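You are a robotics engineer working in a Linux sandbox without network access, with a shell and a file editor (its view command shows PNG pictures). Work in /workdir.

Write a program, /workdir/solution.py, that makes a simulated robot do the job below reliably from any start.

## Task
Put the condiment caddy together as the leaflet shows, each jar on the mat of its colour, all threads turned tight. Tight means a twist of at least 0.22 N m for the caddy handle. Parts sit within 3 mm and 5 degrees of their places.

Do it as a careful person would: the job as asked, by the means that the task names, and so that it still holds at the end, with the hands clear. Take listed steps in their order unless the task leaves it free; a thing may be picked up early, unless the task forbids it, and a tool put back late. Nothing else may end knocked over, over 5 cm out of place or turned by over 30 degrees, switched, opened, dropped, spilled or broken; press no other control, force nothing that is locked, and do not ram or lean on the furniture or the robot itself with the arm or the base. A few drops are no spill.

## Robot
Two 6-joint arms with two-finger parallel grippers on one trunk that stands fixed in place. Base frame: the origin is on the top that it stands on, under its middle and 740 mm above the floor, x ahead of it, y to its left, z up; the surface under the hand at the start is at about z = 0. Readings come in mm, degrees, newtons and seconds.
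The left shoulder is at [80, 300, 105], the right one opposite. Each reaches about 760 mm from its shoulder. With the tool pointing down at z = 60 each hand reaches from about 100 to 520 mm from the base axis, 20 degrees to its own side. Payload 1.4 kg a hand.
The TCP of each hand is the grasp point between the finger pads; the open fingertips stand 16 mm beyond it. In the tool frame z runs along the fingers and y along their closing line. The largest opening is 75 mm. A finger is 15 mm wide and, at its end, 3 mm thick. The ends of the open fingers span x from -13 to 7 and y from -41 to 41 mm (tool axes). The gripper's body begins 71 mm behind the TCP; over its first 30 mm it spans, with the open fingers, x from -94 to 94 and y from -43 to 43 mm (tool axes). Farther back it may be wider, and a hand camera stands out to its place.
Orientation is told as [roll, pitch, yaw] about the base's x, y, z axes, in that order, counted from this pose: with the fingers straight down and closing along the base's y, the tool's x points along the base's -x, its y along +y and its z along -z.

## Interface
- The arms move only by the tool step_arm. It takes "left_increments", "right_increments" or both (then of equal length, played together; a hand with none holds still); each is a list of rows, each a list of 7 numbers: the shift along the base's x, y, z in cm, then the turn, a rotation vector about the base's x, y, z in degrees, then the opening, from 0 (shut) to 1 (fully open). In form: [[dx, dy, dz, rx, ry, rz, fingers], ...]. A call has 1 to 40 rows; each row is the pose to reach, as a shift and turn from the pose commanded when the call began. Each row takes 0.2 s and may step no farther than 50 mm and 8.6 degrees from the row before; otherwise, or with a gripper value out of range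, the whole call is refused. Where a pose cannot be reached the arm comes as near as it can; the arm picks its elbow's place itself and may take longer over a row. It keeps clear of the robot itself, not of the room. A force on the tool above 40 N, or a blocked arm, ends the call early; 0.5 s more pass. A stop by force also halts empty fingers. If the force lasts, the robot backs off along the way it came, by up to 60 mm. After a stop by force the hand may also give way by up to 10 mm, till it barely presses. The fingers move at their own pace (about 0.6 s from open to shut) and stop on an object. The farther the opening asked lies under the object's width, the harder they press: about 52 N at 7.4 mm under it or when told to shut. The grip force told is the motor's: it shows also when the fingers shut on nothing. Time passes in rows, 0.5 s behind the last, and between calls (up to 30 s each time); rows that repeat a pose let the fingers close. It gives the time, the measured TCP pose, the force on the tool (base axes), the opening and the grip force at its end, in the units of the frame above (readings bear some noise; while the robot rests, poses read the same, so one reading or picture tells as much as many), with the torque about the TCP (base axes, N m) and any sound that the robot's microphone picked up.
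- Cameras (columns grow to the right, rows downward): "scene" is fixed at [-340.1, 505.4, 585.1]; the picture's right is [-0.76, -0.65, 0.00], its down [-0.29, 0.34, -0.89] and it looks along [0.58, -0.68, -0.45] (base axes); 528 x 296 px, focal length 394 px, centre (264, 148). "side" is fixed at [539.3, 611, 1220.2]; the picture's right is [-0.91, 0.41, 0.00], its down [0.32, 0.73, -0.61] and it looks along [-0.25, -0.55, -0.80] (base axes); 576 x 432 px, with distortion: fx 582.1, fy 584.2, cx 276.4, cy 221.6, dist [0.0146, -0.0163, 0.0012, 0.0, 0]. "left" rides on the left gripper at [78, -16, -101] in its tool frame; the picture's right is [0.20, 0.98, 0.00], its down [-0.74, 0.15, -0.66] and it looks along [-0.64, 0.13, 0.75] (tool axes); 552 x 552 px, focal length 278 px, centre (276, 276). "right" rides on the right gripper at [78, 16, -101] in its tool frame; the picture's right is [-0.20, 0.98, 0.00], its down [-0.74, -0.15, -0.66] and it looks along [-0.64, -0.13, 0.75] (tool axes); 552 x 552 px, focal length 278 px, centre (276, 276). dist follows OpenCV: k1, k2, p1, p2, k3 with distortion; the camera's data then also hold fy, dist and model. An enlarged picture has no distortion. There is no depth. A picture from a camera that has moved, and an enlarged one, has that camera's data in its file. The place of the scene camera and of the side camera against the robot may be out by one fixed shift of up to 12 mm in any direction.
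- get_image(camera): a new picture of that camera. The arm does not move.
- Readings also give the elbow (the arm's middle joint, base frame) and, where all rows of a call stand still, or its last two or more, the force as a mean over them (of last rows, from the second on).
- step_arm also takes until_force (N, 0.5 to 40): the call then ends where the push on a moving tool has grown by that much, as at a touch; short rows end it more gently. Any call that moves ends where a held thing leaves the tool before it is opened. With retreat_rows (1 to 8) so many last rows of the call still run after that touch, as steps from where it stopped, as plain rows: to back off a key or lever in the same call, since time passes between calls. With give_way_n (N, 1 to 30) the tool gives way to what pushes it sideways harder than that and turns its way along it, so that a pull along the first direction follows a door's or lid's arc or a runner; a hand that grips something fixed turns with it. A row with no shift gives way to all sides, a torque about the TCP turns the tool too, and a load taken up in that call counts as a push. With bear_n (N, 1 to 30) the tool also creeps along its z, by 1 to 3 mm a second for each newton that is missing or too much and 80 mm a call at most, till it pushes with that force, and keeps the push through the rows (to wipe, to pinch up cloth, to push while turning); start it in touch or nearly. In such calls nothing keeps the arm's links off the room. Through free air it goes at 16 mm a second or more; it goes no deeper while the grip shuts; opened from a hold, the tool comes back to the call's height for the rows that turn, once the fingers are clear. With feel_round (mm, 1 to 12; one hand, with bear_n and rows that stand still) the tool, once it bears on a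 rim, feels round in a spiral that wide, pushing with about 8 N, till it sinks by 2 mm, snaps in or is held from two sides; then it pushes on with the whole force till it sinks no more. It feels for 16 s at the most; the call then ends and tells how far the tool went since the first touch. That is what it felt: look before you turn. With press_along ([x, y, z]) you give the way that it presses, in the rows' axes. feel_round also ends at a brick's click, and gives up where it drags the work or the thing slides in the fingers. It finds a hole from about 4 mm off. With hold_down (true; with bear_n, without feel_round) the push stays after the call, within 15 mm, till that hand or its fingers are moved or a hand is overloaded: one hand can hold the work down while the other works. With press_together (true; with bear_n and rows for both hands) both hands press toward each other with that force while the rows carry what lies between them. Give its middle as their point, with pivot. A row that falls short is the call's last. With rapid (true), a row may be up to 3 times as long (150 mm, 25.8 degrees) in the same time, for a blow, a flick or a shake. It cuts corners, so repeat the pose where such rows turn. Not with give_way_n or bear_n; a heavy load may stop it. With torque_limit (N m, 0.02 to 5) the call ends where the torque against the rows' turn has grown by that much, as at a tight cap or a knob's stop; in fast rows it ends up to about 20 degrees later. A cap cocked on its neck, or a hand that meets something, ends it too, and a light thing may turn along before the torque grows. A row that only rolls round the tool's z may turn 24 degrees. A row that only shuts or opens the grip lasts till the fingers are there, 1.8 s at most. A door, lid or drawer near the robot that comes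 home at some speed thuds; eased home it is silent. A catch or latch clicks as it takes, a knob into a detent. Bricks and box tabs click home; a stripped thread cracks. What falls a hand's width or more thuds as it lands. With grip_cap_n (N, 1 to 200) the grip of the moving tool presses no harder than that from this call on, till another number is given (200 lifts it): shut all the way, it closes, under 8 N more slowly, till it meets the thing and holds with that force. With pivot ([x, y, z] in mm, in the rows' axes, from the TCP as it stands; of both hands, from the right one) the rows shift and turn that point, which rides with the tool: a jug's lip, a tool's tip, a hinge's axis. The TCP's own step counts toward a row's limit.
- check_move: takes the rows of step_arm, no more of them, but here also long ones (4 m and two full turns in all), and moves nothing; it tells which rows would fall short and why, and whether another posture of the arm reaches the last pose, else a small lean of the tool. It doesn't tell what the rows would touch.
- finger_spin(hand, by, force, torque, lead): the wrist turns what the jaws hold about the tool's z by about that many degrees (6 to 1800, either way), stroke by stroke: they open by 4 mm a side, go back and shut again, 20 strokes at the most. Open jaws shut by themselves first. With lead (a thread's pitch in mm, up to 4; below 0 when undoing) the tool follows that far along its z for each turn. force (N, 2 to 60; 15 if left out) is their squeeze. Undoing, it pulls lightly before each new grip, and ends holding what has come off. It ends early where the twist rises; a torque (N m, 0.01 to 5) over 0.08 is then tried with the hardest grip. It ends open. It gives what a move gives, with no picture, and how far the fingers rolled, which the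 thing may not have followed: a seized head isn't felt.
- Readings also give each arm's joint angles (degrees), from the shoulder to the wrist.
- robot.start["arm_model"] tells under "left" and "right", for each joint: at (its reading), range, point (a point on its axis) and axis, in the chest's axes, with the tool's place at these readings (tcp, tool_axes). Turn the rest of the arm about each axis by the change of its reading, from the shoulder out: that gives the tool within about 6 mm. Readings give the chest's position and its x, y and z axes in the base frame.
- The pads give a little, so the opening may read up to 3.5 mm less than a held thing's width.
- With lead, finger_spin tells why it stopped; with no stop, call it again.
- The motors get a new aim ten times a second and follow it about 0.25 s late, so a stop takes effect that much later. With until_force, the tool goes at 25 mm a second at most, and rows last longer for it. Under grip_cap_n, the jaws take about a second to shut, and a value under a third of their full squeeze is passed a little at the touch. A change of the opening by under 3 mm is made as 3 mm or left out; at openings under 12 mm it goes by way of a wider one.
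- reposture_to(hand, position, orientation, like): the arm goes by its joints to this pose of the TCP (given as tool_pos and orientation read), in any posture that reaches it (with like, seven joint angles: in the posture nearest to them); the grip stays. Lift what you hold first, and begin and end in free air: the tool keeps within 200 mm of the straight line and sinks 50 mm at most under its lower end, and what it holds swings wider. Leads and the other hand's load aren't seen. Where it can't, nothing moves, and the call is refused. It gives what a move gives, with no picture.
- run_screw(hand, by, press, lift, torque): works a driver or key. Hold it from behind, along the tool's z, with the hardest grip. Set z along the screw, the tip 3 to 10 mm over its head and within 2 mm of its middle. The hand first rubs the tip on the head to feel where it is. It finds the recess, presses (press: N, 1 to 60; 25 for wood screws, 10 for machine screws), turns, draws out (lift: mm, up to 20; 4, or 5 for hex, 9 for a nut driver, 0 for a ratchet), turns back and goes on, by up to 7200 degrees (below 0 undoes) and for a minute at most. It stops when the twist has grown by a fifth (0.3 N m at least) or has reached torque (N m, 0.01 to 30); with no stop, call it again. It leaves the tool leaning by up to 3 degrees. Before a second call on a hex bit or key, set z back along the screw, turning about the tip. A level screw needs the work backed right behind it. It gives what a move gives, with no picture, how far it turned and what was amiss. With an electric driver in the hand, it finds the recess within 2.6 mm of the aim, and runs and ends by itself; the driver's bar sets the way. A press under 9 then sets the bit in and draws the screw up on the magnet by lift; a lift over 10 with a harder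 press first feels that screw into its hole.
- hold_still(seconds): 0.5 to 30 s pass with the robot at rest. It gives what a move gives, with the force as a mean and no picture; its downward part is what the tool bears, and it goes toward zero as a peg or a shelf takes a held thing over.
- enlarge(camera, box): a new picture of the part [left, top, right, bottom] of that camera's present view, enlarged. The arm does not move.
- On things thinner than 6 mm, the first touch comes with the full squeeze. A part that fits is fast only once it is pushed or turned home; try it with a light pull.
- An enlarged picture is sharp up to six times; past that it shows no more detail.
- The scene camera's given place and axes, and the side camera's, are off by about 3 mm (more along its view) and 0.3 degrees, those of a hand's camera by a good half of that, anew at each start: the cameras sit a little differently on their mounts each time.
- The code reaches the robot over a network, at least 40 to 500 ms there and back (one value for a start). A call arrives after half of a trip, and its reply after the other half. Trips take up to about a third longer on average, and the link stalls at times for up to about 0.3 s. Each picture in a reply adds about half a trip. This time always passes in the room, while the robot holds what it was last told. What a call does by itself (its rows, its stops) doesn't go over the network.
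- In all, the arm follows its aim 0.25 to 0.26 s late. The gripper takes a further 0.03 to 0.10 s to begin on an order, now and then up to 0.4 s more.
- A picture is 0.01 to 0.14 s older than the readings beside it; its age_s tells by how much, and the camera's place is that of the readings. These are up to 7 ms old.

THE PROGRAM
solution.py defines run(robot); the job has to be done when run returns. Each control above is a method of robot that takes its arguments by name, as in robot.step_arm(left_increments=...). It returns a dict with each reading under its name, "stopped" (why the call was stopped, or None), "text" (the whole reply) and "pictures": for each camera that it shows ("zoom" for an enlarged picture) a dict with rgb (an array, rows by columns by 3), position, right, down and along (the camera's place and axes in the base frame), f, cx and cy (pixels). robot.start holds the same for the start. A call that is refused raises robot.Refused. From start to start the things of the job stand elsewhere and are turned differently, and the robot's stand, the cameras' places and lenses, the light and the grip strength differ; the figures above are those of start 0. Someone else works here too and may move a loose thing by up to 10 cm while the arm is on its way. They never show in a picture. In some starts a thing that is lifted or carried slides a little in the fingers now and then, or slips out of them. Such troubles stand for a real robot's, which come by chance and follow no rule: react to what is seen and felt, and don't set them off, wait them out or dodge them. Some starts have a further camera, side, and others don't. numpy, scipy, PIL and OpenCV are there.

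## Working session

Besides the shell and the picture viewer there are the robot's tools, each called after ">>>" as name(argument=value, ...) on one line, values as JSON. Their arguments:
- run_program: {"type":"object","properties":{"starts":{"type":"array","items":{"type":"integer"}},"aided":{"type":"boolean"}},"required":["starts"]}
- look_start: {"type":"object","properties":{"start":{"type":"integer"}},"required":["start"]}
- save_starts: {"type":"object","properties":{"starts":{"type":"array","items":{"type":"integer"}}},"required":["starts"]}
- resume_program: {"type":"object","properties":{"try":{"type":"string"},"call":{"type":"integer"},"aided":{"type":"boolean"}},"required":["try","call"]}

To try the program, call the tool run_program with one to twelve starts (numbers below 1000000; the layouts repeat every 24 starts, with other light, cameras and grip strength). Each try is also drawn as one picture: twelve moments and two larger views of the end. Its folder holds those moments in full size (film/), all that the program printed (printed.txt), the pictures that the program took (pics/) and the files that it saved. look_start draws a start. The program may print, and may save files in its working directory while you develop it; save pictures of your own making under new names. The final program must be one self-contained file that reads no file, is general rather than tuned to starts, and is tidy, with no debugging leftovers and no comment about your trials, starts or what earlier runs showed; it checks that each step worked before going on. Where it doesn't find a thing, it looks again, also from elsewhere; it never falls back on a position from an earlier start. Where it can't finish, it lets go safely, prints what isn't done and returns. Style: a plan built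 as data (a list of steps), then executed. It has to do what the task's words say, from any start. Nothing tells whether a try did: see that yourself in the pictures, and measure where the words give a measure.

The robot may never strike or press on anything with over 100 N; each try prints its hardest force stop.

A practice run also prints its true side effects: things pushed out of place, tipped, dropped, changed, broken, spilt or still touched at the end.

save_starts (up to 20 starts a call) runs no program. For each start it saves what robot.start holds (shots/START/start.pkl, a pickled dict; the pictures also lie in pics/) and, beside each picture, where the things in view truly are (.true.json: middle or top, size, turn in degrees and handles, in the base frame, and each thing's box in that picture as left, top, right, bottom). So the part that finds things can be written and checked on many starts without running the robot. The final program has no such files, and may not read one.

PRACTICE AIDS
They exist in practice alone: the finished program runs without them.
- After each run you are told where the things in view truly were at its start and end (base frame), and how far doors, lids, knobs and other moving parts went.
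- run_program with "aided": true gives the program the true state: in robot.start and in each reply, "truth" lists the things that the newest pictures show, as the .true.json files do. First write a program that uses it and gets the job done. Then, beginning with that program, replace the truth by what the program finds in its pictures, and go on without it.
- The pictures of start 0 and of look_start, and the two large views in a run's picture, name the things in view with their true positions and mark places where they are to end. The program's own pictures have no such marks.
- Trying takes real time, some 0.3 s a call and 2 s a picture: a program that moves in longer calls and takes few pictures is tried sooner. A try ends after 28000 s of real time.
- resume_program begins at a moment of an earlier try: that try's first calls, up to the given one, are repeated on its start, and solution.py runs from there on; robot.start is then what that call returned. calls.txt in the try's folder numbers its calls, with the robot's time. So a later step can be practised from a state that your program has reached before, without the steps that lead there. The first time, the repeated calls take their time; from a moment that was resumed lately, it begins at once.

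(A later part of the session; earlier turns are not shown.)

```bash
cd /workdir; cat src/f_planning*; cat dev/rec.py
```

```text
# ---------------------------------------------------------------- keeping clear

FAR = 30.0
TIGHT = 1.0
ABOVE_PARTS = 85.0
LINK = 35.0
KEEP_OUT = 72.0


@functools.lru_cache(None)
def skin(solid):
    """Points spread over a piece's surface."""
    spacing = 5 if solid.radius < 30 else 10
    points = [solid.corners]
    for a, b, c in solid.corners[ConvexHull(solid.corners).simplices]:
        count = int(max(np.linalg.norm([b - a, c - a, c - b], axis=1)) / spacing * 1.5) + 1
        shares = np.array([(i, j) for i in range(count + 1) for j in range(count + 1 - i)]) / count
        points.append(a + shares @ [b - a, c - a])
    points = np.concatenate(points)
    return points[np.unique((points / spacing).round(), axis=0, return_index=True)[1]]


@functools.lru_cache(None)
def skin_of(solids):
    return np.concatenate([skin(solid) for solid in solids if not solid.flat])


def links(arm, q):
    """The shoulder, the elbow and the two wrist joints."""
    angles = np.radians([90, q[1], q[1] + q[2] - ELBOW_ZERO, q[1] + q[2] + q[3]])
    steps = np.c_[np.sin(angles), 0 * angles, np.cos(angles)] * [[SHOULDER_OUT], [UPPER_ARM], [FOREARM], [WRIST]]
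    return carried(shift(arm_root(arm.side)) @ turn(Z, q[0]), np.cumsum(steps, axis=0))


def distance_to_line(points, start, end):
    share = np.clip((points - start) @ (end - start) / np.sum(np.square(end - start)), 0, 1)
    return np.linalg.norm(points - start - np.outer(share, end - start), axis=1).min()


class Obstacles:

    def __init__(self, things, pieces=()):
        pieces = [*pieces, *(piece for thing in things for piece in thing.pieces() if not piece[1].flat)]
        self.pieces = [(inverse(pose), solid) for pose, solid in pieces]
        self.middles = np.array([carried(pose, solid.middle) for pose, solid in pieces])
        self.radii = np.array([solid.radius for _, solid in pieces])

    def distance(self, points, limit=FAR):
        """How near the points come to any of them; the limit at most."""
        middle = (points.min(0) + points.max(0)) / 2
        reach = np.linalg.norm(points - middle, axis=1).max()
        for k in np.flatnonzero(np.linalg.norm(self.middles - middle, axis=1) < self.radii + reach + limit):
            into, solid = self.pieces[k]
            local = carried(into, points)
            near = np.all(np.abs(local - solid.middle) < solid.half + max(limit, 0), axis=1)
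            if near.any():
                limit = min(limit, solid.distance(local[near]).min())
        return limit


class Space:
    """The room that an arm has among some things, with the other arm in a posture."""

    def __init__(self, arm, things, other, posture):
        joints = links(other, posture)
        pieces = [(np.eye(4), capsule(a, b, 48)) for a, b in zip(joints, joints[1:])]
        pieces += [(other.tool_at(posture), solid) for solid in hand_solids(FULL_OPENING, other.side)]
        self.arm = arm
        self.for_hand = Obstacles(things + BODY, pieces)
        self.for_links = Obstacles([thing for thing in things + BODY if thing is not FEET[arm.side]], pieces)

    def clearance(self, q, opening, load=None, hold=None):
        """The narrowest gap that the arm leaves in a posture, and the height of its lowest point."""
        tool = self.arm.tool_at(q)
        solids = hand_solids(round(opening), self.arm.side)
        fingers, body = carried(tool, skin_of(solids[:-3])), carried(tool, skin_of(solids[-3:]))
        joints = links(self.arm, q)
        bones = np.concatenate([np.linspace(a, b, 8)[2:] for a, b in zip(joints, joints[1:])])
        gap = min(self.for_hand.distance(fingers), self.for_hand.distance(body, FAR + 3) - 3,
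                  self.for_links.distance(bones, FAR + LINK) - LINK, distance_to_line(body, *joints[:2]) - LINK - 5)
        lowest = min(fingers[:, 2].min(), body[:, 2].min() - 3)
        if load:
            points = carried(tool @ hold, skin_of(tuple(load.solids)))
            gap, lowest = min(gap, self.for_hand.distance(points)), min(lowest, points[:, 2].min())
        return gap, lowest

    def trespass(self, q, opening):
        """How far the hand comes into the zones round the arms' mounting plates, where the robot may hold it back."""
        hand = carried(self.arm.tool_at(q), skin_of(hand_solids(round(opening), self.arm.side)))
        middles = [arm_root(side) * (1, 1, 0) for side in SIDES.values()]
        return max(KEEP_OUT - min(distance_to_line(hand, middle - 75 * Y, middle + 75 * Y) for middle in middles), 0)


# ---------------------------------------------------------------- ways through the air

def polar(arm, T):
    """A tool pose as its bearing and distance from the arm's foot, its height, its yaw from that bearing, tilt and roll."""
    offset = T[:3, 3] - arm_root(arm.side)
    yaw, roll = heading(T[:3, 1]) - 90, heading((math.hypot(*T[:2, 1]), T[2, 1]))
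    ahead, _, up = T[:3, 2] @ (turn(Z, yaw) @ turn(X, roll))[:3, :3]
    return np.array([heading(offset), math.hypot(*offset[:2]), T[2, 3], wrapped(yaw - heading(offset)),
                     heading((-up, ahead)), roll])


def from_polar(arm, bearing, distance, height, yaw, tilt, roll=0.0):
    x, y, _ = arm_root(arm.side) + distance * turn(Z, bearing)[:3, 0]
    return standing(x, y, height, bearing + yaw) @ turn(X, roll) @ turn(Y, -tilt) @ FINGERS_DOWN


def ways(arm, goal, drawn_in, most_lean):
    """Lists of postures that lead to a goal posture: up, across (drawn in to a distance, if given) and down again."""
    @functools.lru_cache(None)
    def posture(*place):
        return arm.solve_leaning(from_polar(arm, *place), most_lean)

    def lifted(place, height):
        while height > place[2] and posture(*place[:2], height, *place[3:]) is None:
            height -= 10
        return *place[:2], max(height, place[2]), *place[3:]

    ends = [tuple(polar(arm, T)) for T in (arm.tool, arm.tool_at(goal))]
    tried = set()
    for height in (0, 130, 170, 210, 250, 290):
        vias = [lifted((end[0], drawn_in, 0, 0, end[4], 0), max(height, 130)) for end in ends] if drawn_in else []
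        corners = (ends[0], lifted(ends[0], height), *vias, lifted(ends[1], height), ends[1])
        if corners not in tried:
            tried.add(corners)
            places = [place for a, b in zip(corners, corners[1:])
                      for place in np.linspace(a, b, math.ceil(np.abs(np.subtract(b, a) / [5, 25, 20, 10, 10, 10]).max()) + 1)[1:]]
            postures = [posture(*place) for place in places[:-1]]
            if all(q is not None for q in postures):
                yield postures + [goal]


def route(space, goal):
    """The way to a posture that is shortest for the room that it leaves."""
    arm = space.arm
    load = arm.load and arm.load.kind
    gap_at = functools.partial(space.clearance, opening=max(arm.opening, arm.width), load=load, hold=arm.hold)
    at_ends = min(gap_at(arm.q)[0], gap_at(goal)[0])
    best, best_cost, best_gap = None, math.inf, -math.inf
    for drawn_in in (None, 330, 240, 170, 120):
        if best_gap > min(15.0, at_ends - 1):
            break
        for postures in ways(arm, goal, drawn_in, 10 if load in JARS.values() else 30):
            cost, narrowest = 0.0, FAR
            for before, q in zip([arm.q] + postures, postures):
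                gap, lowest = gap_at(q)
                move = step_between(forward(arm.side, before), forward(arm.side, q))
                exposed = np.linalg.norm(move[:2]) + np.linalg.norm(move[3:]) * 2
                risk = 150 / max(gap, 1) - 150 / FAR + 0.06 * max(ABOVE_PARTS - lowest, 0)
                cost += abs(move[2]) * (0.6 + 0.1 * risk) + exposed * (1 + risk)
                narrowest = min(narrowest, gap)
                if gap < min(4.0, at_ends - 0.5) or lowest < TIGHT or np.abs(q - before).max() > 45 or cost > best_cost:
                    break
            else:
                best, best_cost, best_gap = postures, cost, narrowest
    if best is None:
        raise Trouble(f"the {arm.name} arm finds no clear way")
    return best


# ---------------------------------------------------------------- choosing a grasp

SPARE_OPENING = 13.0
TAKE_RISE = 28.0
CRAMPED = 12.0


@dataclass
class Seat:
    """A place for a thing, given on a support (None: on the table).  Going in, it passes rims at these heights."""
    support: Thing
    local: np.ndarray
    rims: tuple = (0,)
    spin: int = ROUND
    cranked: bool = False

    @property
    def pose(self):
        return self.support.pose @ self.local if self.support else self.local

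    def bears(self, thing):
        x, y, z = (inverse(self.pose) @ thing.pose)[:3, 3]
        return self.support is not None and math.hypot(x, y) < 4 and -7 < z < 3 and lean(thing.pose) < 6

    def turned(self):
        return [replace(self, local=self.local @ T) for T in turned(360, self.spin)]


@dataclass
class Carry:
    """An arm's way to bring a thing, which lies at `take`, to a seat.  `hold` is its pose in the tool's frame."""
    cost: float
    arm: Arm = None
    thing: Thing = None
    hold: np.ndarray = None
    width: float = None
    take: np.ndarray = None
    seat: Seat = None


def gripping(height, yaw, tilt):
    """How the tool grips an upright thing at the origin, with its fingertips down at a height."""
    tool = tool_pose(height * Z, yaw, tilt) @ shift(0, 0, -8)
    return raised(tool, height - carried(tool, [(7, 0, 16), (-5, 0, 16)])[:, 2].min())


def grasps(thing, tilts, anyhow):
    """The ways to hold a thing so as to stand it up, or anyhow; each with the width that is gripped and the poses
    that the thing can be said to have."""
    kind, pose = thing.kind, thing.pose
    if thing.upright():
        for tilt, yaw in itertools.product(tilts, kind.faces):
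            yield inverse(gripping(kind.grip, yaw, tilt)), kind.width, [pose @ T for T in turned(360, kind.spin)]
        return
    floor = thing.underside() + 1.5 if thing.underside() > 10 else 0.0
    ends = [pose] + [pose @ shift(0, 0, PILLAR_LENGTH) @ turn(X, 180)] * (kind is PILLAR)
    for end, tilt in itertools.product(ends, range(-10, 41, 10)) if anyhow and kind is PILLAR else []:
        yield inverse(shift(thing.middle()) @ gripping(-6, heading(end[:3, 2]) + 90, tilt)) @ pose, PILLAR_LENGTH, [pose]
    rolls = (0,) if kind is SPOON and not anyhow else (0, 12, -12, 22, -22)
    for pose, (height, width), roll in itertools.product(ends, kind.waists if anyhow else kind.waists[:1], rolls):
        point = carried(pose, height * Z)
        dip = ((width + SPARE_OPENING) / 2 + 3) * math.sin(math.radians(abs(roll)))
        depth = min(point[2] - floor - 2 - dip, 13)
        for tilt, yaw in itertools.product(range(-35, 56, 5), (0, 180)) if depth > 2.5 else []:
            tool = shift(point) @ gripping(-depth, heading(pose[:3, 2]) + yaw, tilt)
            tool = shift(point) @ turn(pose[:3, 2], roll) @ shift(-point) @ tool
            yield inverse(tool) @ pose, width, [pose]


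def awkwardness(space, tool, rise):
    """The cost of coming down on a tool pose from `rise` higher, obstacles aside, and the postures that it takes."""
    arm = space.arm
    postures = []
    for solve, height in ((arm.solve, 0), (arm.solve, rise), (arm.solve_leaning, rise + 30)):
        postures.append(solve(raised(tool, height)))
        if postures[-1] is None:
            return math.inf, []
    yaw, tilt, roll = np.abs(polar(arm, tool)[3:])
    margin = min(map(slack, postures[:2]))
    failed = sum(np.linalg.norm(step_between(tool, each)) < 25 for each in arm.failures)
    stretch = max(60 - postures[0][2], 0) / 8
    return yaw / 60 + (tilt / 25) ** 2 + roll / 12 + stretch + max(5 - margin, 0) + 3 * failed, postures


def best_stance(space, tools, opening, rise, bound=math.inf):
    """The cost and the number of the easiest of some tool poses; the cost is infinite if none stays under a bound."""
    best = (math.inf, 0)
    for (cost, postures), number in sorted(zip((awkwardness(space, tool, rise) for tool in tools), itertools.count()),
                                           key=lambda entry: entry[0][0]):
        if cost >= bound:
            break
        gaps, heights = zip(*(space.clearance(q, opening) for q in postures))
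        if min(gaps + heights) >= TIGHT:
            cost += 20 / min(gaps) - 20 / FAR + space.trespass(postures[0], opening) / 2
            if cost < bound:
                bound, best = cost, (cost, number)
    return best


def free_arc(space, tool, centre, opening):
    """From which angle to which the tool can swing round an upright axis."""
    def free(angle):
        q = space.arm.solve(swung(tool, centre, angle), 3)
        return q is not None and space.clearance(q, opening)[0] > 3

    return [[0, *itertools.takewhile(free, range(step, 25 * step, step))][-1] for step in (-5, 5)]


def best_seating(space, hold, width, seat, bound=math.inf):
    """The cost of putting a held thing on a seat, and that seat turned the easiest way."""
    seats, opening = seat.turned(), width + SPARE_OPENING
    tools = [each.pose @ inverse(hold) for each in seats]
    cost, number = best_stance(space, tools, opening, seat.rims[0] + 8, bound)
    if seat.cranked and cost < bound:
        low, high = free_arc(space, tools[number], seat.pose[:3, 3], opening)
        cost += CRAMPED * (high - low < 90 and not low <= wrapped(-number * seat.spin) <= high)
    return cost, seats[number]


def best_carry(space, thing, seat, tilts, bound=math.inf):
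    """An arm's easiest way to bring a thing to a seat; its cost is infinite if none stays under a bound."""
    best = Carry(math.inf)
    for hold, width, poses in grasps(thing, tilts, lean(seat.pose) > 45):
        cost, number = best_stance(space, [pose @ inverse(hold) for pose in poses], width + SPARE_OPENING, TAKE_RISE, bound)
        if cost < bound and Obstacles([Thing(thing.kind, hold)]).distance(skin_of(hand_solids(width + 6, 0)), 1) > 0:
            more, turned_seat = best_seating(space, hold, width, seat, bound - cost)
            if cost + more < bound:
                bound = cost + more
                best = Carry(bound, space.arm, thing, hold, width, poses[number], turned_seat)
    return best


# ---- dev only
import pickle, time, traceback, os, sys
np.set_printoptions(precision=1, suppress=True, linewidth=170)
EV=[]; REC=[None]; JOB=[None]
def ev(*a, show=False):
    s=f'[{REC[0].n}] '+' '.join(str(x) for x in a); EV.append(s)
    if show: print(s)
KINDS={k.name:k for k in [BASE,PLATE,RACK,HANDLE,LID,PILLAR,SPOON,LEAFLET,*JARS.values()]}
SEENT=[]
def watch(truth):
    held=[a.load.pose[:2,3] for a in (JOB[0].arms if JOB[0] else []) if a.load]
    for t in truth or []:
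        c=np.array(t['centre'],float)
        if not any(n==t['name'] and np.linalg.norm(c-p)<8 for n,p in SEENT):
            if sum(n==t['name'] for n,p in SEENT)>=(4 if t['name'] in('brass pillar','jar lid','condiment spoon') else 1) and not any(np.linalg.norm(c[:2]-h)<45 for h in held): ev('TRUTHMOVE',t['name'],c,t.get('tilt'))
            SEENT.append((t['name'],c))
_ji=Job.__init__
def _j(s,r):
    _ji(s,r); JOB[0]=s
Job.__init__=_j
class Rec:
    def __init__(s, robot, n=0):
        s.r=robot; s.start=robot.start; s.Refused=robot.Refused; s.log={n:('start',{},robot.start)}; s.n=n; s.fits=[]; REC[0]=s; s.truth=robot.start.get('truth'); s.snaps={}; s.t=0; s.spent=0
    def __getattr__(s,name):
        def f(**k):
            s.n+=1; t=time.time()
            r=getattr(s.r,name)(**k); s.spent+=time.time()-t
            c=dict(r); c['pictures']={n:{**p,'rgb':cv2.imencode('.jpg',p['rgb'][:,:,::-1],[1,97,cv2.IMWRITE_JPEG_SAMPLING_FACTOR,cv2.IMWRITE_JPEG_SAMPLING_FACTOR_444])[1]} for n,p in r.get('pictures',{}).items()}
            watch(r.get('truth')); s.truth=r.get('truth') or s.truth; s.t=r.get('t',s.t)
            s.log[s.n]=(name,k,c); s.last=r
            if r.get('stopped') or 'sound' in r['text'] or 'reach' in r['text']: ev('NOTE',r.get('stopped'),[l for l in r['text'].split('\n') if not l.startswith(('left','right','chest','t:'))],show=bool(r.get('stopped')) and len(k)==1)
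            return r
        return f
    def dump(s):
        pickle.dump(s.log,open('rec.pkl','wb')); pickle.dump(s.fits,open('fits.pkl','wb')); pickle.dump(s.snaps,open('snaps.pkl','wb')); open('log.txt','w').write('\n'.join(EV)+'\n')
def snap(job,label):
    ix=lambda t: job.things.index(t) if t in job.things else None
    REC[0].snaps[REC[0].n]=pickle.dumps(dict(label=label,things=[(t.kind.name,t.pose) for t in job.things],caddy=[ix(t) for t in job.caddy],
        arms=[{**{k:v for k,v in a.__dict__.items() if k not in('robot','load')},'load':ix(a.load)} for a in job.arms]))
    ev('SNAP',label,'t=%.0f'%REC[0].t)
def restore(robot,run,n):
    d=pickle.loads(pickle.load(open(f'/workdir/runs/{run}/snaps.pkl','rb'))[n]); start=robot.start
    robot=Rec(robot,n); robot.start=pickle.load(open('/workdir/shots/0/start.pkl','rb')); job=Job(robot); JOB[0]=job
    job.things=[Thing(KINDS[k],p) for k,p in d['things']]; job.caddy=[job.things[i] for i in d['caddy']]; job.placed={p.text:t for t in job.caddy[1:] for p in PLAN if p.kind is t.kind and apart(t.pose,job.caddy[0].pose@p.seat)<10}
    for a,s in zip(job.arms,d['arms']):
        a.__dict__.update(s); a.errors=np.insert(a.errors,12,[0,0]) if len(a.errors)==18 else a.errors; a.load=None if s['load'] is None else job.things[s['load']]
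        if 'left_tool_pos' in start: a.read(start)
    return robot,job,d['label']
TN={'ring plate':'ring plate','pillar':'brass pillar','lid':'jar lid','spoon':'condiment spoon','base':'caddy base','red jar':'chilli flake jar','white jar':'sugar jar','brown jar':'fish sauce jar'}
def vs_truth(kind,pose):
    tr=[t for t in REC[0].truth or [] if t['name']==TN.get(kind.name)]
    if not tr: return ''
    c=carried(pose,np.concatenate([s.corners for s in kind.solids])); c=(c.min(0)+c.max(0))/2
    o=min(tr,key=lambda o:np.linalg.norm(c-o['centre'])); d=c-o['centre']
    return f"err {d} tilt {o['tilt']}"+(f" yaw {wrapped(heading(pose[:3,0])-o['yaw'],kind.spin):.0f}" if kind.spin!=ROUND else '') if np.linalg.norm(d)<40 else 'err ?'
_vi=View.__init__
def _view(s,arm,p):
    _vi(s,arm,p); s.n=REC[0].n; s.width=arm.width
View.__init__=_view
_refit=refit; QUIET=[True]
def refit(v,thing,others,spread,fr,spans):
    r=_refit(v,thing,others,spread,fr,spans); held=thing is v.arm.load
    REC[0].fits.append(dict(n=v.n,arm=v.arm.name,camera=v.camera,kind=thing.kind.name,prior=thing.pose,pose=r.pose,q=r.quality,held=held,tool=v.arm.tool_at(v.q),others=[(o.kind.name,o.pose) for o in others]))
    ev(f'  fit#{len(REC[0].fits)-1}',thing.kind.name,'held' if held else '','q%.2f'%r.quality,'moved',as_six(inverse(fr)@r.pose@inverse(thing.pose)@fr),'at',r.pose[:3,3],vs_truth(thing.kind,r.pose))
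    return r
_rh=Bench.refresh_hold
def _r(s,v,j):
    a=v.arm; h=a.hold; p=a.load.pose; _rh(s,v,j); EV[-1]+=' | '+('taken' if np.allclose(a.load.pose,REC[0].fits[-1]['pose']) else f'STEADY {step_between(p,a.load.pose)} '+vs_truth(a.load.kind,a.load.pose))
Bench.refresh_hold=_r
_play=Arm.play
def _p(s,joints,openings=None,**o):
    r=_play(s,joints,openings,**o)
    if not QUIET[0] or r:
        ev('   ',s.name[0],len(joints),'rows',o or '','at',s.tool[:3,3],'miss',step_between(s.tool_at(joints[-1]),s.tool),'F',s.force,'T',s.torque*100,'w%.1f'%s.width,r or '')
    return r
Arm.play=_p
_choose=Job.choose
def _c(s,step,seat):
    c=_choose(s,step,seat); a=c.arm
    ev('CARRY',step.text,'' if c.thing.kind is step.kind else 'AWAY '+c.thing.kind.name,a.name[0],'%.1f'%c.cost,c.take[:2,3].round(),polar(a,c.take@inverse(c.hold))[[1,3,4,5]].round(),polar(a,c.seat.pose@inverse(c.hold))[[1,3,4,5]].round(),'' if c.seat.support is s.caddy[0] else f'spot {c.seat.pose[:2,3].round()}')
    return c
Job.choose=_c
_cand=candidates
def candidates(views,guesses,known,askew=False):
    t=time.process_time(); r=_cand(views,guesses,known,askew); out=[]; seen=[]
    for m,x in r:
        if all(np.linalg.norm(x.middle()-p)>8 for p in seen) and len(out)<6: seen.append(x.middle()); out.append('%.2f%s l%d'%(m,x.middle().round().astype(int),lean(x.pose)))
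    if guesses: ev('cand',guesses[0].kind.name,len(views),'v',len(guesses),'g %.0fs'%(time.process_time()-t),*out)
    return r
_lf=Bench.look_for
def _l(s,views,*a,**k):
    before=list(s.things); r=_lf(s,views,*a,**k); ev('stock',len(views),'views; missing',[k.name for k in STOCK if s.missing(k)],'gone',[t.kind.name for t in before if t not in s.things])
    for t in s.things:
        if t not in before: ev('   +',t.kind.name,t.middle(),round(heading(t.pose[:3,0])),round(lean(t.pose)),vs_truth(t.kind,t.pose))
    return r
Bench.look_for=_l
_sh=Bench.shown
def _s(s,views,t,fixed=False):
    r=_sh(s,views,t,fixed)
    if fixed or t in s.caddy: ev('shown',t.kind.name,t.pose[:3,3],'%.2f'%r)
    return r
Bench.shown=_s
_ti=Trouble.__init__
def _tr(s,*a):
    _ti(s,*a); ev('TROUBLE',*a)
Trouble.__init__=_tr
_do=Job.do
def _d(s,step):
    QUIET[0]=False; snap(s,step.text); return _do(s,step)
Job.do=_d
_ci=Crank.__init__
def _cr(s,*a):
    _ci(s,*a); ev('CRANK',s.low,s.high)
Crank.__init__=_cr
_put=Job.put
def _pt(s,arm,seat):
    _put(s,arm,seat); snap(s,'put')
Job.put=_pt
def guarded(robot,f):
    t=time.time(); c=time.process_time()
    try: f()
    except Exception: ev(traceback.format_exc()[-(60 if "SystemError" in traceback.format_exc() else 500):],show=True)
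    ev('END real %.0f calls %.0f cpu %.0f sim %.0f'%(time.time()-t,robot.spent,time.process_time()-c,robot.t),show=True); robot.dump()
```

```bash
cd /workdir; for s in 72 73 74 75; do echo "=== $s"; grep "DROPPED\|LANDED\|TROUBLE\|FAILED\|CARRY\|END" runs/030_start$s/log.txt | cut -c1-170; done
```

```text
=== 72
[70] CARRY pillar 1  r 3.3 [ 241. -419.] [215.   3.  10.  -0.] [341.  -5.  10.   0.] 
[82] DROPPED pillar from [ 401.7 -265.5   76. ] rel base [84. -0.] w0
[82] LANDED brass pillar [379.0, -313.0, 44.0] rel [ 60. -47.  44.] tilt 0
[82] TROUBLE dropped
[98] CARRY pillar 1  r 4.1 [ 380. -314.] [318.   3.  10.   0.] [341.  25.  10.   0.] 
[116] CARRY pillar 2  r 4.5 [ 380. -668.] [485. -11.  20.  -0.] [279.   7.  20.   0.] 
[133] CARRY pillar 3  r 4.6 [ 188. -257.] [134. -34.  10.   0.] [262.  -3.  10.   0.] 
[151] CARRY pillar 4  r 5.8 [ 313. -404.] [272.  23.  10.  -0.] [178.  -9.  10.  -0.] 
[164] DROPPED pillar from [ 237.3 -268.6   36.6] rel base [-81.  -1.] w9
[164] LANDED sugar jar [168.0, 82.0, 35.0] rel [-143.  351.   35.] tilt 0
[164] LANDED brass pillar [236.0, -268.0, 35.0] rel [-82.  -0.  35.] tilt 1
[164] TROUBLE dropped
[196] CARRY pillar 4  r 3.7 [151. -91.] [227.  12.   1.  -3.] [179.  36.   0.  -0.] 
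[213] CARRY ring plate  r 4.5 [495.  64.] [563.   1.  30.   0.] [256.  16.  30.   0.] 
[232] CARRY green jar  r 2.4 [ 128. -449.] [164. -25.  -0.  -0.] [227.  -4.   0.   0.] 
[251] DROPPED green jar from [ 271.5 -223.7   61.2] rel base [-46.  44.] w0
[251] TROUBLE dropped
[266] CARRY green jar  r 3.9 [ 274. -222.] [228.  25.  -0.   0.] [227.  26.   0.  -0.] 
[275] CARRY brown jar  r 1.7 [258. -70.] [303.  -4.   0.  -0.] [311.   1.   0.  -0.] 
[293] CARRY red jar  r 1.7 [ 110. -532.] [237.   3.   0.  -0.] [214.   4.   0.  -0.] 
[304] DROPPED red jar from [ 111.3 -534.3  111.5] rel base [-210. -265.] w0
[304] LANDED chilli flake jar [127.0, -476.0, 26.0] rel [-194. -206.   24.] tilt 90
[304] TROUBLE dropped
[363] TROUBLE no red jar is seen
[419] TROUBLE no red jar is seen
[481] TROUBLE no red jar is seen
[537] TROUBLE no red jar is seen
[593] TROUBLE no red jar is seen
[593] TROUBLE red jar has been tried too often
[593] FAILED red jar
[594] CARRY white jar  r 1.6 [169.  86.] [401.   1.  -0.  -0.] [303.   3.   0.   0.] 
[605] DROPPED white jar from [ 361.2 -310.2   92.1] rel base [ 43. -44.] w0
[605] LANDED chilli flake jar [127.0, -476.0, 26.0] rel [-194. -206.   27.] tilt 90
[605] LANDED sugar jar [389.0, -285.0, 92.0] rel [ 71. -19.  92.] tilt 0
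[605] TROUBLE dropped
[680] TROUBLE no white jar is seen
[748] TROUBLE no white jar is seen
[816] CARRY white jar  r 3.0 [ 390. -285.] [330. -63.   0.  -0.] [303. -27.   0.  -0.] 
[834] CARRY lid on the green jar  r 1.6 [269.  89.] [440.  -2.  10.   0.] [225.  -4.  10.  -0.] 
[845] DROPPED lid from [303.3   3.8 138.2] rel base [-11. 271.] w0
[845] LANDED chilli flake jar [127.0, -476.0, 26.0] rel [-193. -207.   25.] tilt 90
[845] LANDED jar lid [270.0, 86.0, 15.0] rel [-44. 354.  17.] tilt 0
[845] TROUBLE dropped
[878] CARRY lid on the green jar  r 2.4 [270.  86.] [439.  28.  10.   0.] [225.  26.  10.  -1.] 
[896] CARRY lid on the brown jar  r 4.5 [ 368. -733.] [527.  -5.  30.  -0.] [307.   1.  30.  -0.] 
[907] DROPPED lid from [ 389.1 -249.6  139.7] rel base [72. 16.] w0
[907] LANDED jar lid [439.0, -314.0, 24.0] rel [120. -49.  23.] tilt 43
[907] TROUBLE dropped
[922] CARRY lid on the brown jar  r 6.3 [210. 253.] [568.   0.  30.   0.] [308. -29.  30.   0.] 
[939] CARRY lid on the white jar  r 6.9 [ 510. -610.] [543.  35.  30.  -0.] [298.   2.  30.  -1.] 
[956] CARRY spoon 1  r 7.6 [ 403. -506.] [398.  30.  10.  -1.] [356.  12.  10.  -0.] 
[975] CARRY spoon 2  r 2.4 [ 404. -547.] [421.  35.  10.  -1.] [342.  -6.  11.  -0.] 
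[998] CARRY spoon 3  r 7.8 [ 405. -463.] [380.  25.  10.  -0.] [208.  -3.  10.  -0.] 
[1010] DROPPED spoon from [ 431.1 -474.6  156.1] rel base [ 112. -208.] w0
[1010] LANDED condiment spoon [408.0, -468.0, 69.0] rel [  88. -201.   68.] tilt 8
[1010] TROUBLE dropped
[1087] CARRY spoon 3  r 3.7 [ 405. -420.] [364.  19.  10.  -0.] [208. -63.  10.   0.] 
[1107] CARRY spoon 4  r 2.2 [ 405. -462.] [388.  26.  17.   5.] [181.   1.  20.  -0.] 
[1115] TROUBLE the grip on the spoon failed
[1186] CARRY spoon 4  r 5.6 [ 405. -461.] [389.  26.  17.   7.] [182. -29.  20.   0.] 
[1194] TROUBLE the grip on the spoon failed
[1265] CARRY spoon 4  r 8.7 [ 405. -461.] [390.  26.  16.   7.] [182.  32.  20.  -0.] 
[1273] TROUBLE the grip on the spoon failed
[1344] CARRY spoon 4  r 12.1 [ 405. -462.] [390.  26.  16.   7.] [182. -59.  20.   0.] 
[1352] TROUBLE the grip on the spoon failed
[1423] CARRY spoon 4  r 8.5 [ 405. -462.] [386.  27.  47.   7.] [394.   1.  50.  -0.] spot [ 404. -505.]
[1431] TROUBLE the grip on the spoon failed
[1502] CARRY spoon 4  r 15.1 [ 405. -463.] [389.  26.  17.   5.] [182.  62.  20.  -1.] 
[1509] TROUBLE the grip on the spoon failed
[1509] TROUBLE spoon 4 has been tried too often
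[1509] FAILED spoon 4
[1510] END real 7626 calls 2754 cpu 1728 sim 4116
=== 73
[77] CARRY pillar 1  r 3.6 [ 318. -475.] [310.   4.  10.  -0.] [462.   1.  10.   0.] 
[98] CARRY pillar 2  r 2.9 [ 241. -226.] [196.  -7.  -0.   0.] [352.  -4.   0.  -0.] 
[116] CARRY pillar 3  r 4.1 [ 163. -254.] [111. -39.  10.  -0.] [448.   0.  10.   0.] 
[133] CARRY pillar 4  r 4.4 [ 461. -245.] [402.  -8.  20.  -0.] [331.   1.  20.   0.] 
[150] CARRY ring plate  l 2.8 [396. 389.] [345.  33.  20.   0.] [467. -11.  20.   0.] 
[162] DROPPED ring plate from [377.7 -61.  224.7] rel base [-6. -9.] w0
[162] LANDED ring plate [437.0, 10.0, 59.0] rel [ 78. -49.  59.] tilt 23
[162] TROUBLE dropped
[179] CARRY ring plate  l 5.1 [434.   8.] [476.  42.   9.  -9.] [468.  35.  30.   0.] 
[197] CARRY green jar  r 1.7 [ 150. -487.] [207.   4.   0.  -0.] [334.   6.   0.  -0.] 
[209] DROPPED green jar from [320.7 -81.3 109.8] rel base [-38.  41.] w0
[209] TROUBLE dropped
[272] CARRY green jar  r 4.1 [ 365. -179.] [328.  68.   0.  -0.] [336. -25.   0.   0.] 
[277] TROUBLE the green jar is not where it should be
[279] TROUBLE the grip on the green jar failed
[348] CARRY green jar  r 4.7 [ 362. -193.] [320. 100.  -0.  -0.] [335.  36.  -0.  -0.] 
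[353] TROUBLE the green jar is not where it should be
[359] TROUBLE the grip on the green jar failed
[422] CARRY green jar AWAY spoon r 6.2 [ 402. -221.] [349. -13.  20.  -0.] [296.   9.  20.  -0.] spot [ 355. -348.]
[429] TROUBLE the grip on the spoon failed
[459] TROUBLE the left arm finds no clear way
[544] CARRY green jar AWAY spoon r 8.8 [ 401. -222.] [340. -14.  43.  -1.] [293.  -6.  40.  -0.] spot [ 355. -348.]
[552] TROUBLE the grip on the spoon failed
[635] TROUBLE green jar has been tried too often
[635] FAILED green jar
[636] CARRY brown jar  r 2.5 [122.  23.] [327. -19.  10.  -0.] [408.  -1.  10.   0.] 
[647] DROPPED brown jar from [341.4   2.6  81.7] rel base [47. 42.] w0
[647] LANDED fish sauce jar [309.0, 15.0, 92.0] rel [51. 76. 93.] tilt 0
[647] TROUBLE dropped
[663] CARRY brown jar  l 2.1 [309.  14.] [378.   4.  10.   0.] [408.   3.  10.   0.] 
[682] CARRY red jar  r 2.4 [ 483. -425.] [440.  31.  10.  -0.] [392.   1.  10.  -0.] 
[697] DROPPED red jar from [ 402.9 -107.1   71.8] rel base [-44. -46.] w0
[697] LANDED chilli flake jar [401.0, -108.0, 57.0] rel [-46. -44.  57.] tilt 0
[697] TROUBLE dropped
[712] CARRY red jar  r 4.2 [ 402. -108.] [391. -29.  10.   0.] [391. -29.  10.  -0.] 
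[722] CARRY white jar  l 3.1 [290. 183.] [255.  -3.  20.   0.] [483.  -3.  20.   0.] 
[734] DROPPED white jar from [305.2 162.3 155.1] rel base [193. 117.] w0
[734] LANDED sugar jar [283.0, 180.0, 35.0] rel [205. 143.  37.] tilt 0
[734] TROUBLE dropped
[759] CARRY white jar  l 4.2 [284. 180.] [252.  28.  20.   0.] [483.  27.  20.  -0.] 
[777] CARRY lid on the brown jar  r 2.0 [ 204. -601.] [332.   5.  10.  -0.] [409.  -2.  10.  -1.] 
[798] CARRY lid on the red jar  r 1.9 [129. 128.] [432.   9.  10.   0.] [390.   1.  10.  -0.] 
[816] CARRY lid on the white jar  r 3.6 [ 113. -139.] [167. -27.  20.   0.] [454.  -7.  20.  -0.] 
[833] CARRY spoon 1  r 7.2 [ 401. -219.] [338. -14.  25.   0.] [424.   6.  20.  -1.] 
[841] TROUBLE the grip on the spoon failed
[914] CARRY spoon 1  r 7.2 [ 403. -263.] [342.  -6.  20.  -0.] [425.  37.  20.  -0.] 
[939] CARRY spoon 2  r 4.2 [ 403. -220.] [339. -14.  36.  -0.] [506.  -6.  30.  -0.] 
[946] TROUBLE the grip on the spoon failed
[1019] CARRY spoon 2  r 0.3 [ 404. -221.] [342. -14.   6.  -0.] [305.   0.  -0.  -0.] spot [ 355. -222.]
[1027] TROUBLE the grip on the spoon failed
[1100] CARRY spoon 2  r 8.2 [ 402. -221.] [339. -14.  35.  -1.] [507.  24.  30.  -0.] 
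[1108] TROUBLE the grip on the spoon failed
[1188] CARRY spoon 2  r 11.6 [ 404. -307.] [339.   1.  31.  -1.] [507.  -6.  30.  -0.] 
[1214] CARRY spoon 3  r 0.6 [ 404. -348.] [345.   8.  11.  -1.] [280.   3.  10.  -0.] 
[1226] DROPPED spoon from [ 403.6 -347.6   67.6] rel base [-275. -108.] w0
[1226] LANDED condiment spoon [404.0, -348.0, 69.0] rel [-276. -108.   68.] tilt 0
[1226] TROUBLE dropped
[1249] CARRY spoon 3  r 1.3 [ 403. -221.] [342. -14.  15.  -1.] [280. -27.  10.   0.] 
[1256] TROUBLE the grip on the spoon failed
[1327] CARRY spoon 3  r 4.1 [ 403. -349.] [345.   8.  10.  -0.] [280.  34.  10.  -0.] 
[1350] CARRY spoon 4  r 3.7 [ 404. -221.] [340. -14.  26.  -2.] [394. -52.  20.   0.] 
[1357] TROUBLE the grip on the spoon failed
[1420] CARRY spoon 4  r 6.9 [ 402. -222.] [341. -14.  25.  -2.] [394.  24.  20.  -0.] 
[1428] TROUBLE the grip on the spoon failed
[1491] CARRY spoon 4  r 10.1 [ 402. -221.] [341. -14.  25.  -2.] [394.  -6.  20.  -0.] 
[1498] TROUBLE the grip on the spoon failed
[1561] CARRY spoon 4  r 10.6 [ 402. -221.] [338. -14.  55.  -2.] [391.  -6.  50.  -0.] 
[1568] TROUBLE the grip on the spoon failed
[1631] CARRY spoon 4  r 13.1 [ 402. -222.] [342. -14.  24.  -3.] [395.  54.  20.  -0.] 
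[1638] TROUBLE the grip on the spoon failed
[1708] CARRY spoon 4  r 14.0 [ 402. -221.] [339. -14.  54.  -3.] [392.  39.  50.  -0.] 
[1716] TROUBLE the grip on the spoon failed
[1716] TROUBLE spoon 4 has been tried too often
[1716] FAILED spoon 4
[1717] END real 8742 calls 3350 cpu 2205 sim 4982
=== 74
[70] CARRY pillar 1  r 3.6 [ 224. -331.] [166. -35.  10.  -0.] [451.   4.  10.   0.] 
[90] CARRY pillar 2  l 4.1 [345. 289.] [285.   2.  -0.  -0.] [367.  -7.  -0.  -0.] 
[108] CARRY pillar 3  r 5.5 [ 453. -180.] [408. -32.  20.   0.] [485.   6.  20.   0.] 
[126] CARRY pillar 4  l 5.4 [450.  34.] [470. -26.  20.  -0.] [260.  -1.  20.   0.] 
[145] CARRY ring plate  l 2.3 [512. 486.] [486.  -8.  20.   0.] [291.   7.  20.   0.] 
[171] CARRY green jar  l 2.0 [ 80. -83.] [383.  -3.  -0.  -0.] [316.   3.   0.   0.] 
[236] TROUBLE the green jar does not go in
[269] CARRY green jar  l 2.3 [418. 329.] [359.  -5.  -0.  -0.] [318. -28.   0.   0.] 
[288] CARRY brown jar  l 2.4 [211. 398.] [178.  27.  10.  -0.] [352.   1.  10.   0.] 
[299] DROPPED brown jar from [307.4 339.1 151. ] rel base [-184.  -14.] w0
[299] LANDED jar lid [316.0, 441.0, 15.0] rel [-286.  -10.   15.] tilt 0
[299] LANDED fish sauce jar [409.0, 457.0, 35.0] rel [-306.   82.   35.] tilt 180
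[299] TROUBLE dropped
[376] CARRY brown jar  l 4.7 [356. 115.] [349.  30.   0.  -0.] [354. -44.   0.   0.] 
[384] TROUBLE the grip on the brown jar failed
[447] CARRY brown jar  l 6.2 [354. 110.] [349.  61.   0.  -0.] [354.  61.   0.  -0.] 
[455] TROUBLE the grip on the brown jar failed
[512] TROUBLE no brown jar is seen
[520] TROUBLE the left arm finds no clear way
[575] TROUBLE no brown jar is seen
[632] TROUBLE brown jar has been tried too often
[632] FAILED brown jar
[633] CARRY red jar  l 2.1 [182. -90.] [407.  -2.  10.   0.] [234.  -7.  10.  -0.] 
[644] DROPPED red jar from [282.  173.9 114.3] rel base [-18. -34.] w0
[644] LANDED chilli flake jar [274.0, 137.0, 92.0] rel [ 19. -41.  93.] tilt 0
[644] LANDED fish sauce jar [409.0, 457.0, 35.0] rel [-306.   82.   37.] tilt 180
[644] TROUBLE dropped
[659] CARRY red jar  l 2.6 [275. 137.] [269.   7.   0.   0.] [236.  23.   0.  -0.] 
[677] CARRY white jar  l 1.9 [263.   1.] [362.  -4.   0.  -0.] [282.  10.  -0.  -0.] 
[696] CARRY lid on the green jar  l 1.7 [317. 440.] [293.   1.   0.   0.] [318.   2.  -0.   0.] 
[713] CARRY lid on the red jar  l 1.5 [142. 577.] [288.   2.   0.   0.] [236.  -7.   0.  -0.] 
[726] DROPPED lid from [273.8 199.6  98.9] rel base [-43. -44.] w0
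[726] LANDED fish sauce jar [409.0, 457.0, 35.0] rel [-306.   81.   36.] tilt 180
[726] LANDED jar lid [271.0, 200.0, 100.0] rel [-44. -47. 100.] tilt 0
[726] TROUBLE dropped
[741] CARRY lid on the red jar  l 3.5 [272. 200.] [234.  23.   0.  -0.] [235.  23.   0.  -0.] 
[750] CARRY lid on the white jar  r 3.7 [ 339. -260.] [279.   7.  20.  -0.] [459.  -5.  20.  -0.] 
[770] CARRY spoon 1  l 7.7 [403. -20.] [469.  43.  29.   1.] [401.   3.  30.   0.] 
[783] DROPPED spoon from [409.  -20.9  90.9] rel base [172. 100.] w0
[783] LANDED condiment spoon [406.0, -26.0, 69.0] rel [177.  98.  70.] tilt 7
[783] LANDED fish sauce jar [409.0, 457.0, 35.0] rel [-305.   83.   34.] tilt 180
[783] TROUBLE dropped
[854] CARRY spoon 1  r 8.1 [ 404. -146.] [372. -25.  31.  -0.] [495.  -5.  30.   0.] 
[878] CARRY spoon 2  r 8.5 [ 405. -103.] [394. -30.  21.  -0.] [410.  -8.  20.   0.] 
[889] DROPPED spoon from [361.8   3.1 187.1] rel base [150.  52.] w0
[889] LANDED condiment spoon [277.0, -60.0, 5.0] rel [218. -31.   7.] tilt 90
[889] LANDED fish sauce jar [409.0, 457.0, 35.0] rel [-304.   84.   33.] tilt 180
[889] TROUBLE dropped
[956] CARRY spoon 2  r 10.7 [277.   0.] [ 292. -132.  -35.   -0.] [402.  -8.  55.  -0.] 
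[963] TROUBLE the grip on the spoon failed
[1028] CARRY spoon 2  r 14.2 [264.  -1.] [ 282. -134.  -35.   -0.] [404.  27.  53.  -0.] 
[1035] TROUBLE the spoon has slid out of its grip
[1144] CARRY spoon 2  r 12.6 [ 405. -104.] [399.  14.  35.  -1.] [409. -38.  40.  -0.] 
[1151] TROUBLE the grip on the spoon failed
[1224] TROUBLE no hand can bring a spoon to its place
[1303] TROUBLE no hand can bring a spoon to its place
[1303] TROUBLE spoon 2 has been tried too often
[1303] FAILED spoon 2
[1304] END real 5890 calls 2236 cpu 1265 sim 3121
=== 75
[77] CARRY pillar 1  r 3.6 [366. -30.] [406. -11.  10.   0.] [422.  -1.  10.   0.] 
[98] CARRY pillar 2  r 3.7 [ 449. -397.] [401.  14.  -0.   0.] [329.   4.   0.  -0.] 
[117] CARRY pillar 3  r 3.7 [ 306. -450.] [288.   1.   0.  -0.] [376.  -1.  -0.  -0.] 
[134] CARRY pillar 4  r 5.1 [461. -11.] [493.  39.  20.   0.] [264.  -7.  20.   0.] 
[152] CARRY ring plate  l 1.1 [483. 299.] [423.  12.   0.   0.] [338.   6.   0.   0.] 
[183] CARRY green jar  r 2.2 [ 146. -189.] [140. -37.  -0.  -0.] [291.  -3.   0.   0.] 
[203] CARRY brown jar  l 2.2 [178. 228.] [138.  31.  -0.   0.] [273.  -7.  -0.   0.] 
[206] TROUBLE the brown jar is not where it should be
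[229] CARRY brown jar  l 3.0 [169. 278.] [111.  41.  -0.  -0.] [275. -38.  -0.   0.] 
[250] CARRY red jar  r 2.2 [431. -86.] [427.  -0.  10.   0.] [318.  -3.  10.  -0.] 
[263] DROPPED red jar from [386.2 -63.8 112.8] rel base [ -37. -177.] w0
[263] LANDED chilli flake jar [432.0, -84.0, 35.0] rel [ -49. -225.   34.] tilt 0
[263] TROUBLE dropped
[286] CARRY red jar  r 2.8 [432. -84.] [429. -30.  10.   0.] [319.  27.  10.  -0.] 
[307] CARRY white jar  l 1.9 [295. 318.] [234.  -4.  10.  -0.] [335.  -5.   9.   0.] 
[328] CARRY lid on the green jar  l 1.6 [235. 404.] [203.  -1.   0.   0.] [348.   1.  -0.   0.] 
[345] CARRY lid on the brown jar  l 1.6 [393.  80.] [399.   3.   0.   0.] [274.   7.  -0.   0.] 
[364] CARRY lid on the red jar  r 1.5 [ 392. -493.] [384.   0.   0.  -0.] [320.  -3.  -0.   0.] 
[376] DROPPED lid from [ 394.6 -492.7  115.1] rel base [-456. -266.] w0
[376] LANDED jar lid [388.0, -485.0, 15.0] rel [-449. -258.   15.] tilt 0
[376] TROUBLE dropped
[399] CARRY lid on the red jar  r 2.1 [ 214. -388.] [178. -15.  -0.  -0.] [319.  27.   0.   0.] 
[416] CARRY lid on the white jar  r 2.0 [ 388. -485.] [375.   1.  11.  -0.] [399.   6.  10.   0.] 
[433] CARRY spoon 1  r 7.7 [ 404. -220.] [350. -13.  20.   0.] [408.  33.  21.  -0.] 
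[447] DROPPED spoon from [153.   98.6  67.8] rel base [80. 83.] w0
[447] LANDED condiment spoon [152.0, 102.0, 72.0] rel [83. 84. 70.] tilt 5
[447] TROUBLE dropped
[457] TROUBLE the left arm finds no clear way
[515] CARRY spoon 1  l 3.0 [154. 101.] [217.  55.   3.  -0.] [222.   9.  -1.   0.] 
[518] TROUBLE the spoon is not where it should be
[581] CARRY spoon 1  l 4.3 [154. 101.] [ 216. -125.   -3.    1.] [222. -21.  -1.  -0.] 
[588] TROUBLE the grip on the spoon failed
[651] CARRY spoon 1  l 5.5 [154. 100.] [214.  55.  32.  -1.] [218.   9.  29.   0.] 
[658] TROUBLE the grip on the spoon failed
[721] CARRY spoon 1  l 7.8 [154. 101.] [216.  55.   3.  -1.] [222. -51.  -1.  -0.] 
[723] TROUBLE the spoon is not where it should be
[786] TROUBLE spoon 1 has been tried too often
[786] FAILED spoon 1
[787] CARRY spoon 2  l 4.2 [154. 101.] [215.  55.  13.  -1.] [344.   1.   9.   0.] 
[795] TROUBLE the grip on the spoon failed
[874] CARRY spoon 2  l 7.1 [155. 101.] [216.  55.  13.  -1.] [344. -29.   9.   0.] 
[882] TROUBLE the grip on the spoon failed
[947] CARRY spoon 2  l 7.3 [155. 101.] [ 216. -125.   -4.    1.] [ 346. -119.   -0.   -1.] 
[954] TROUBLE the grip on the spoon failed
[1032] CARRY spoon 2  l 8.8 [154. 101.] [214.  56.  43.  -0.] [341.   1.  40.   1.] 
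[1040] TROUBLE the grip on the spoon failed
[1057] TROUBLE the left arm finds no clear way
[1128] CARRY spoon 2  l 10.4 [154. 100.] [214.  55.  14.  -1.] [344.  31.  10.   1.] 
[1136] TROUBLE the grip on the spoon failed
[1201] TROUBLE spoon 2 has been tried too often
[1201] FAILED spoon 2
[1202] END real 6844 calls 2234 cpu 1619 sim 3066
```

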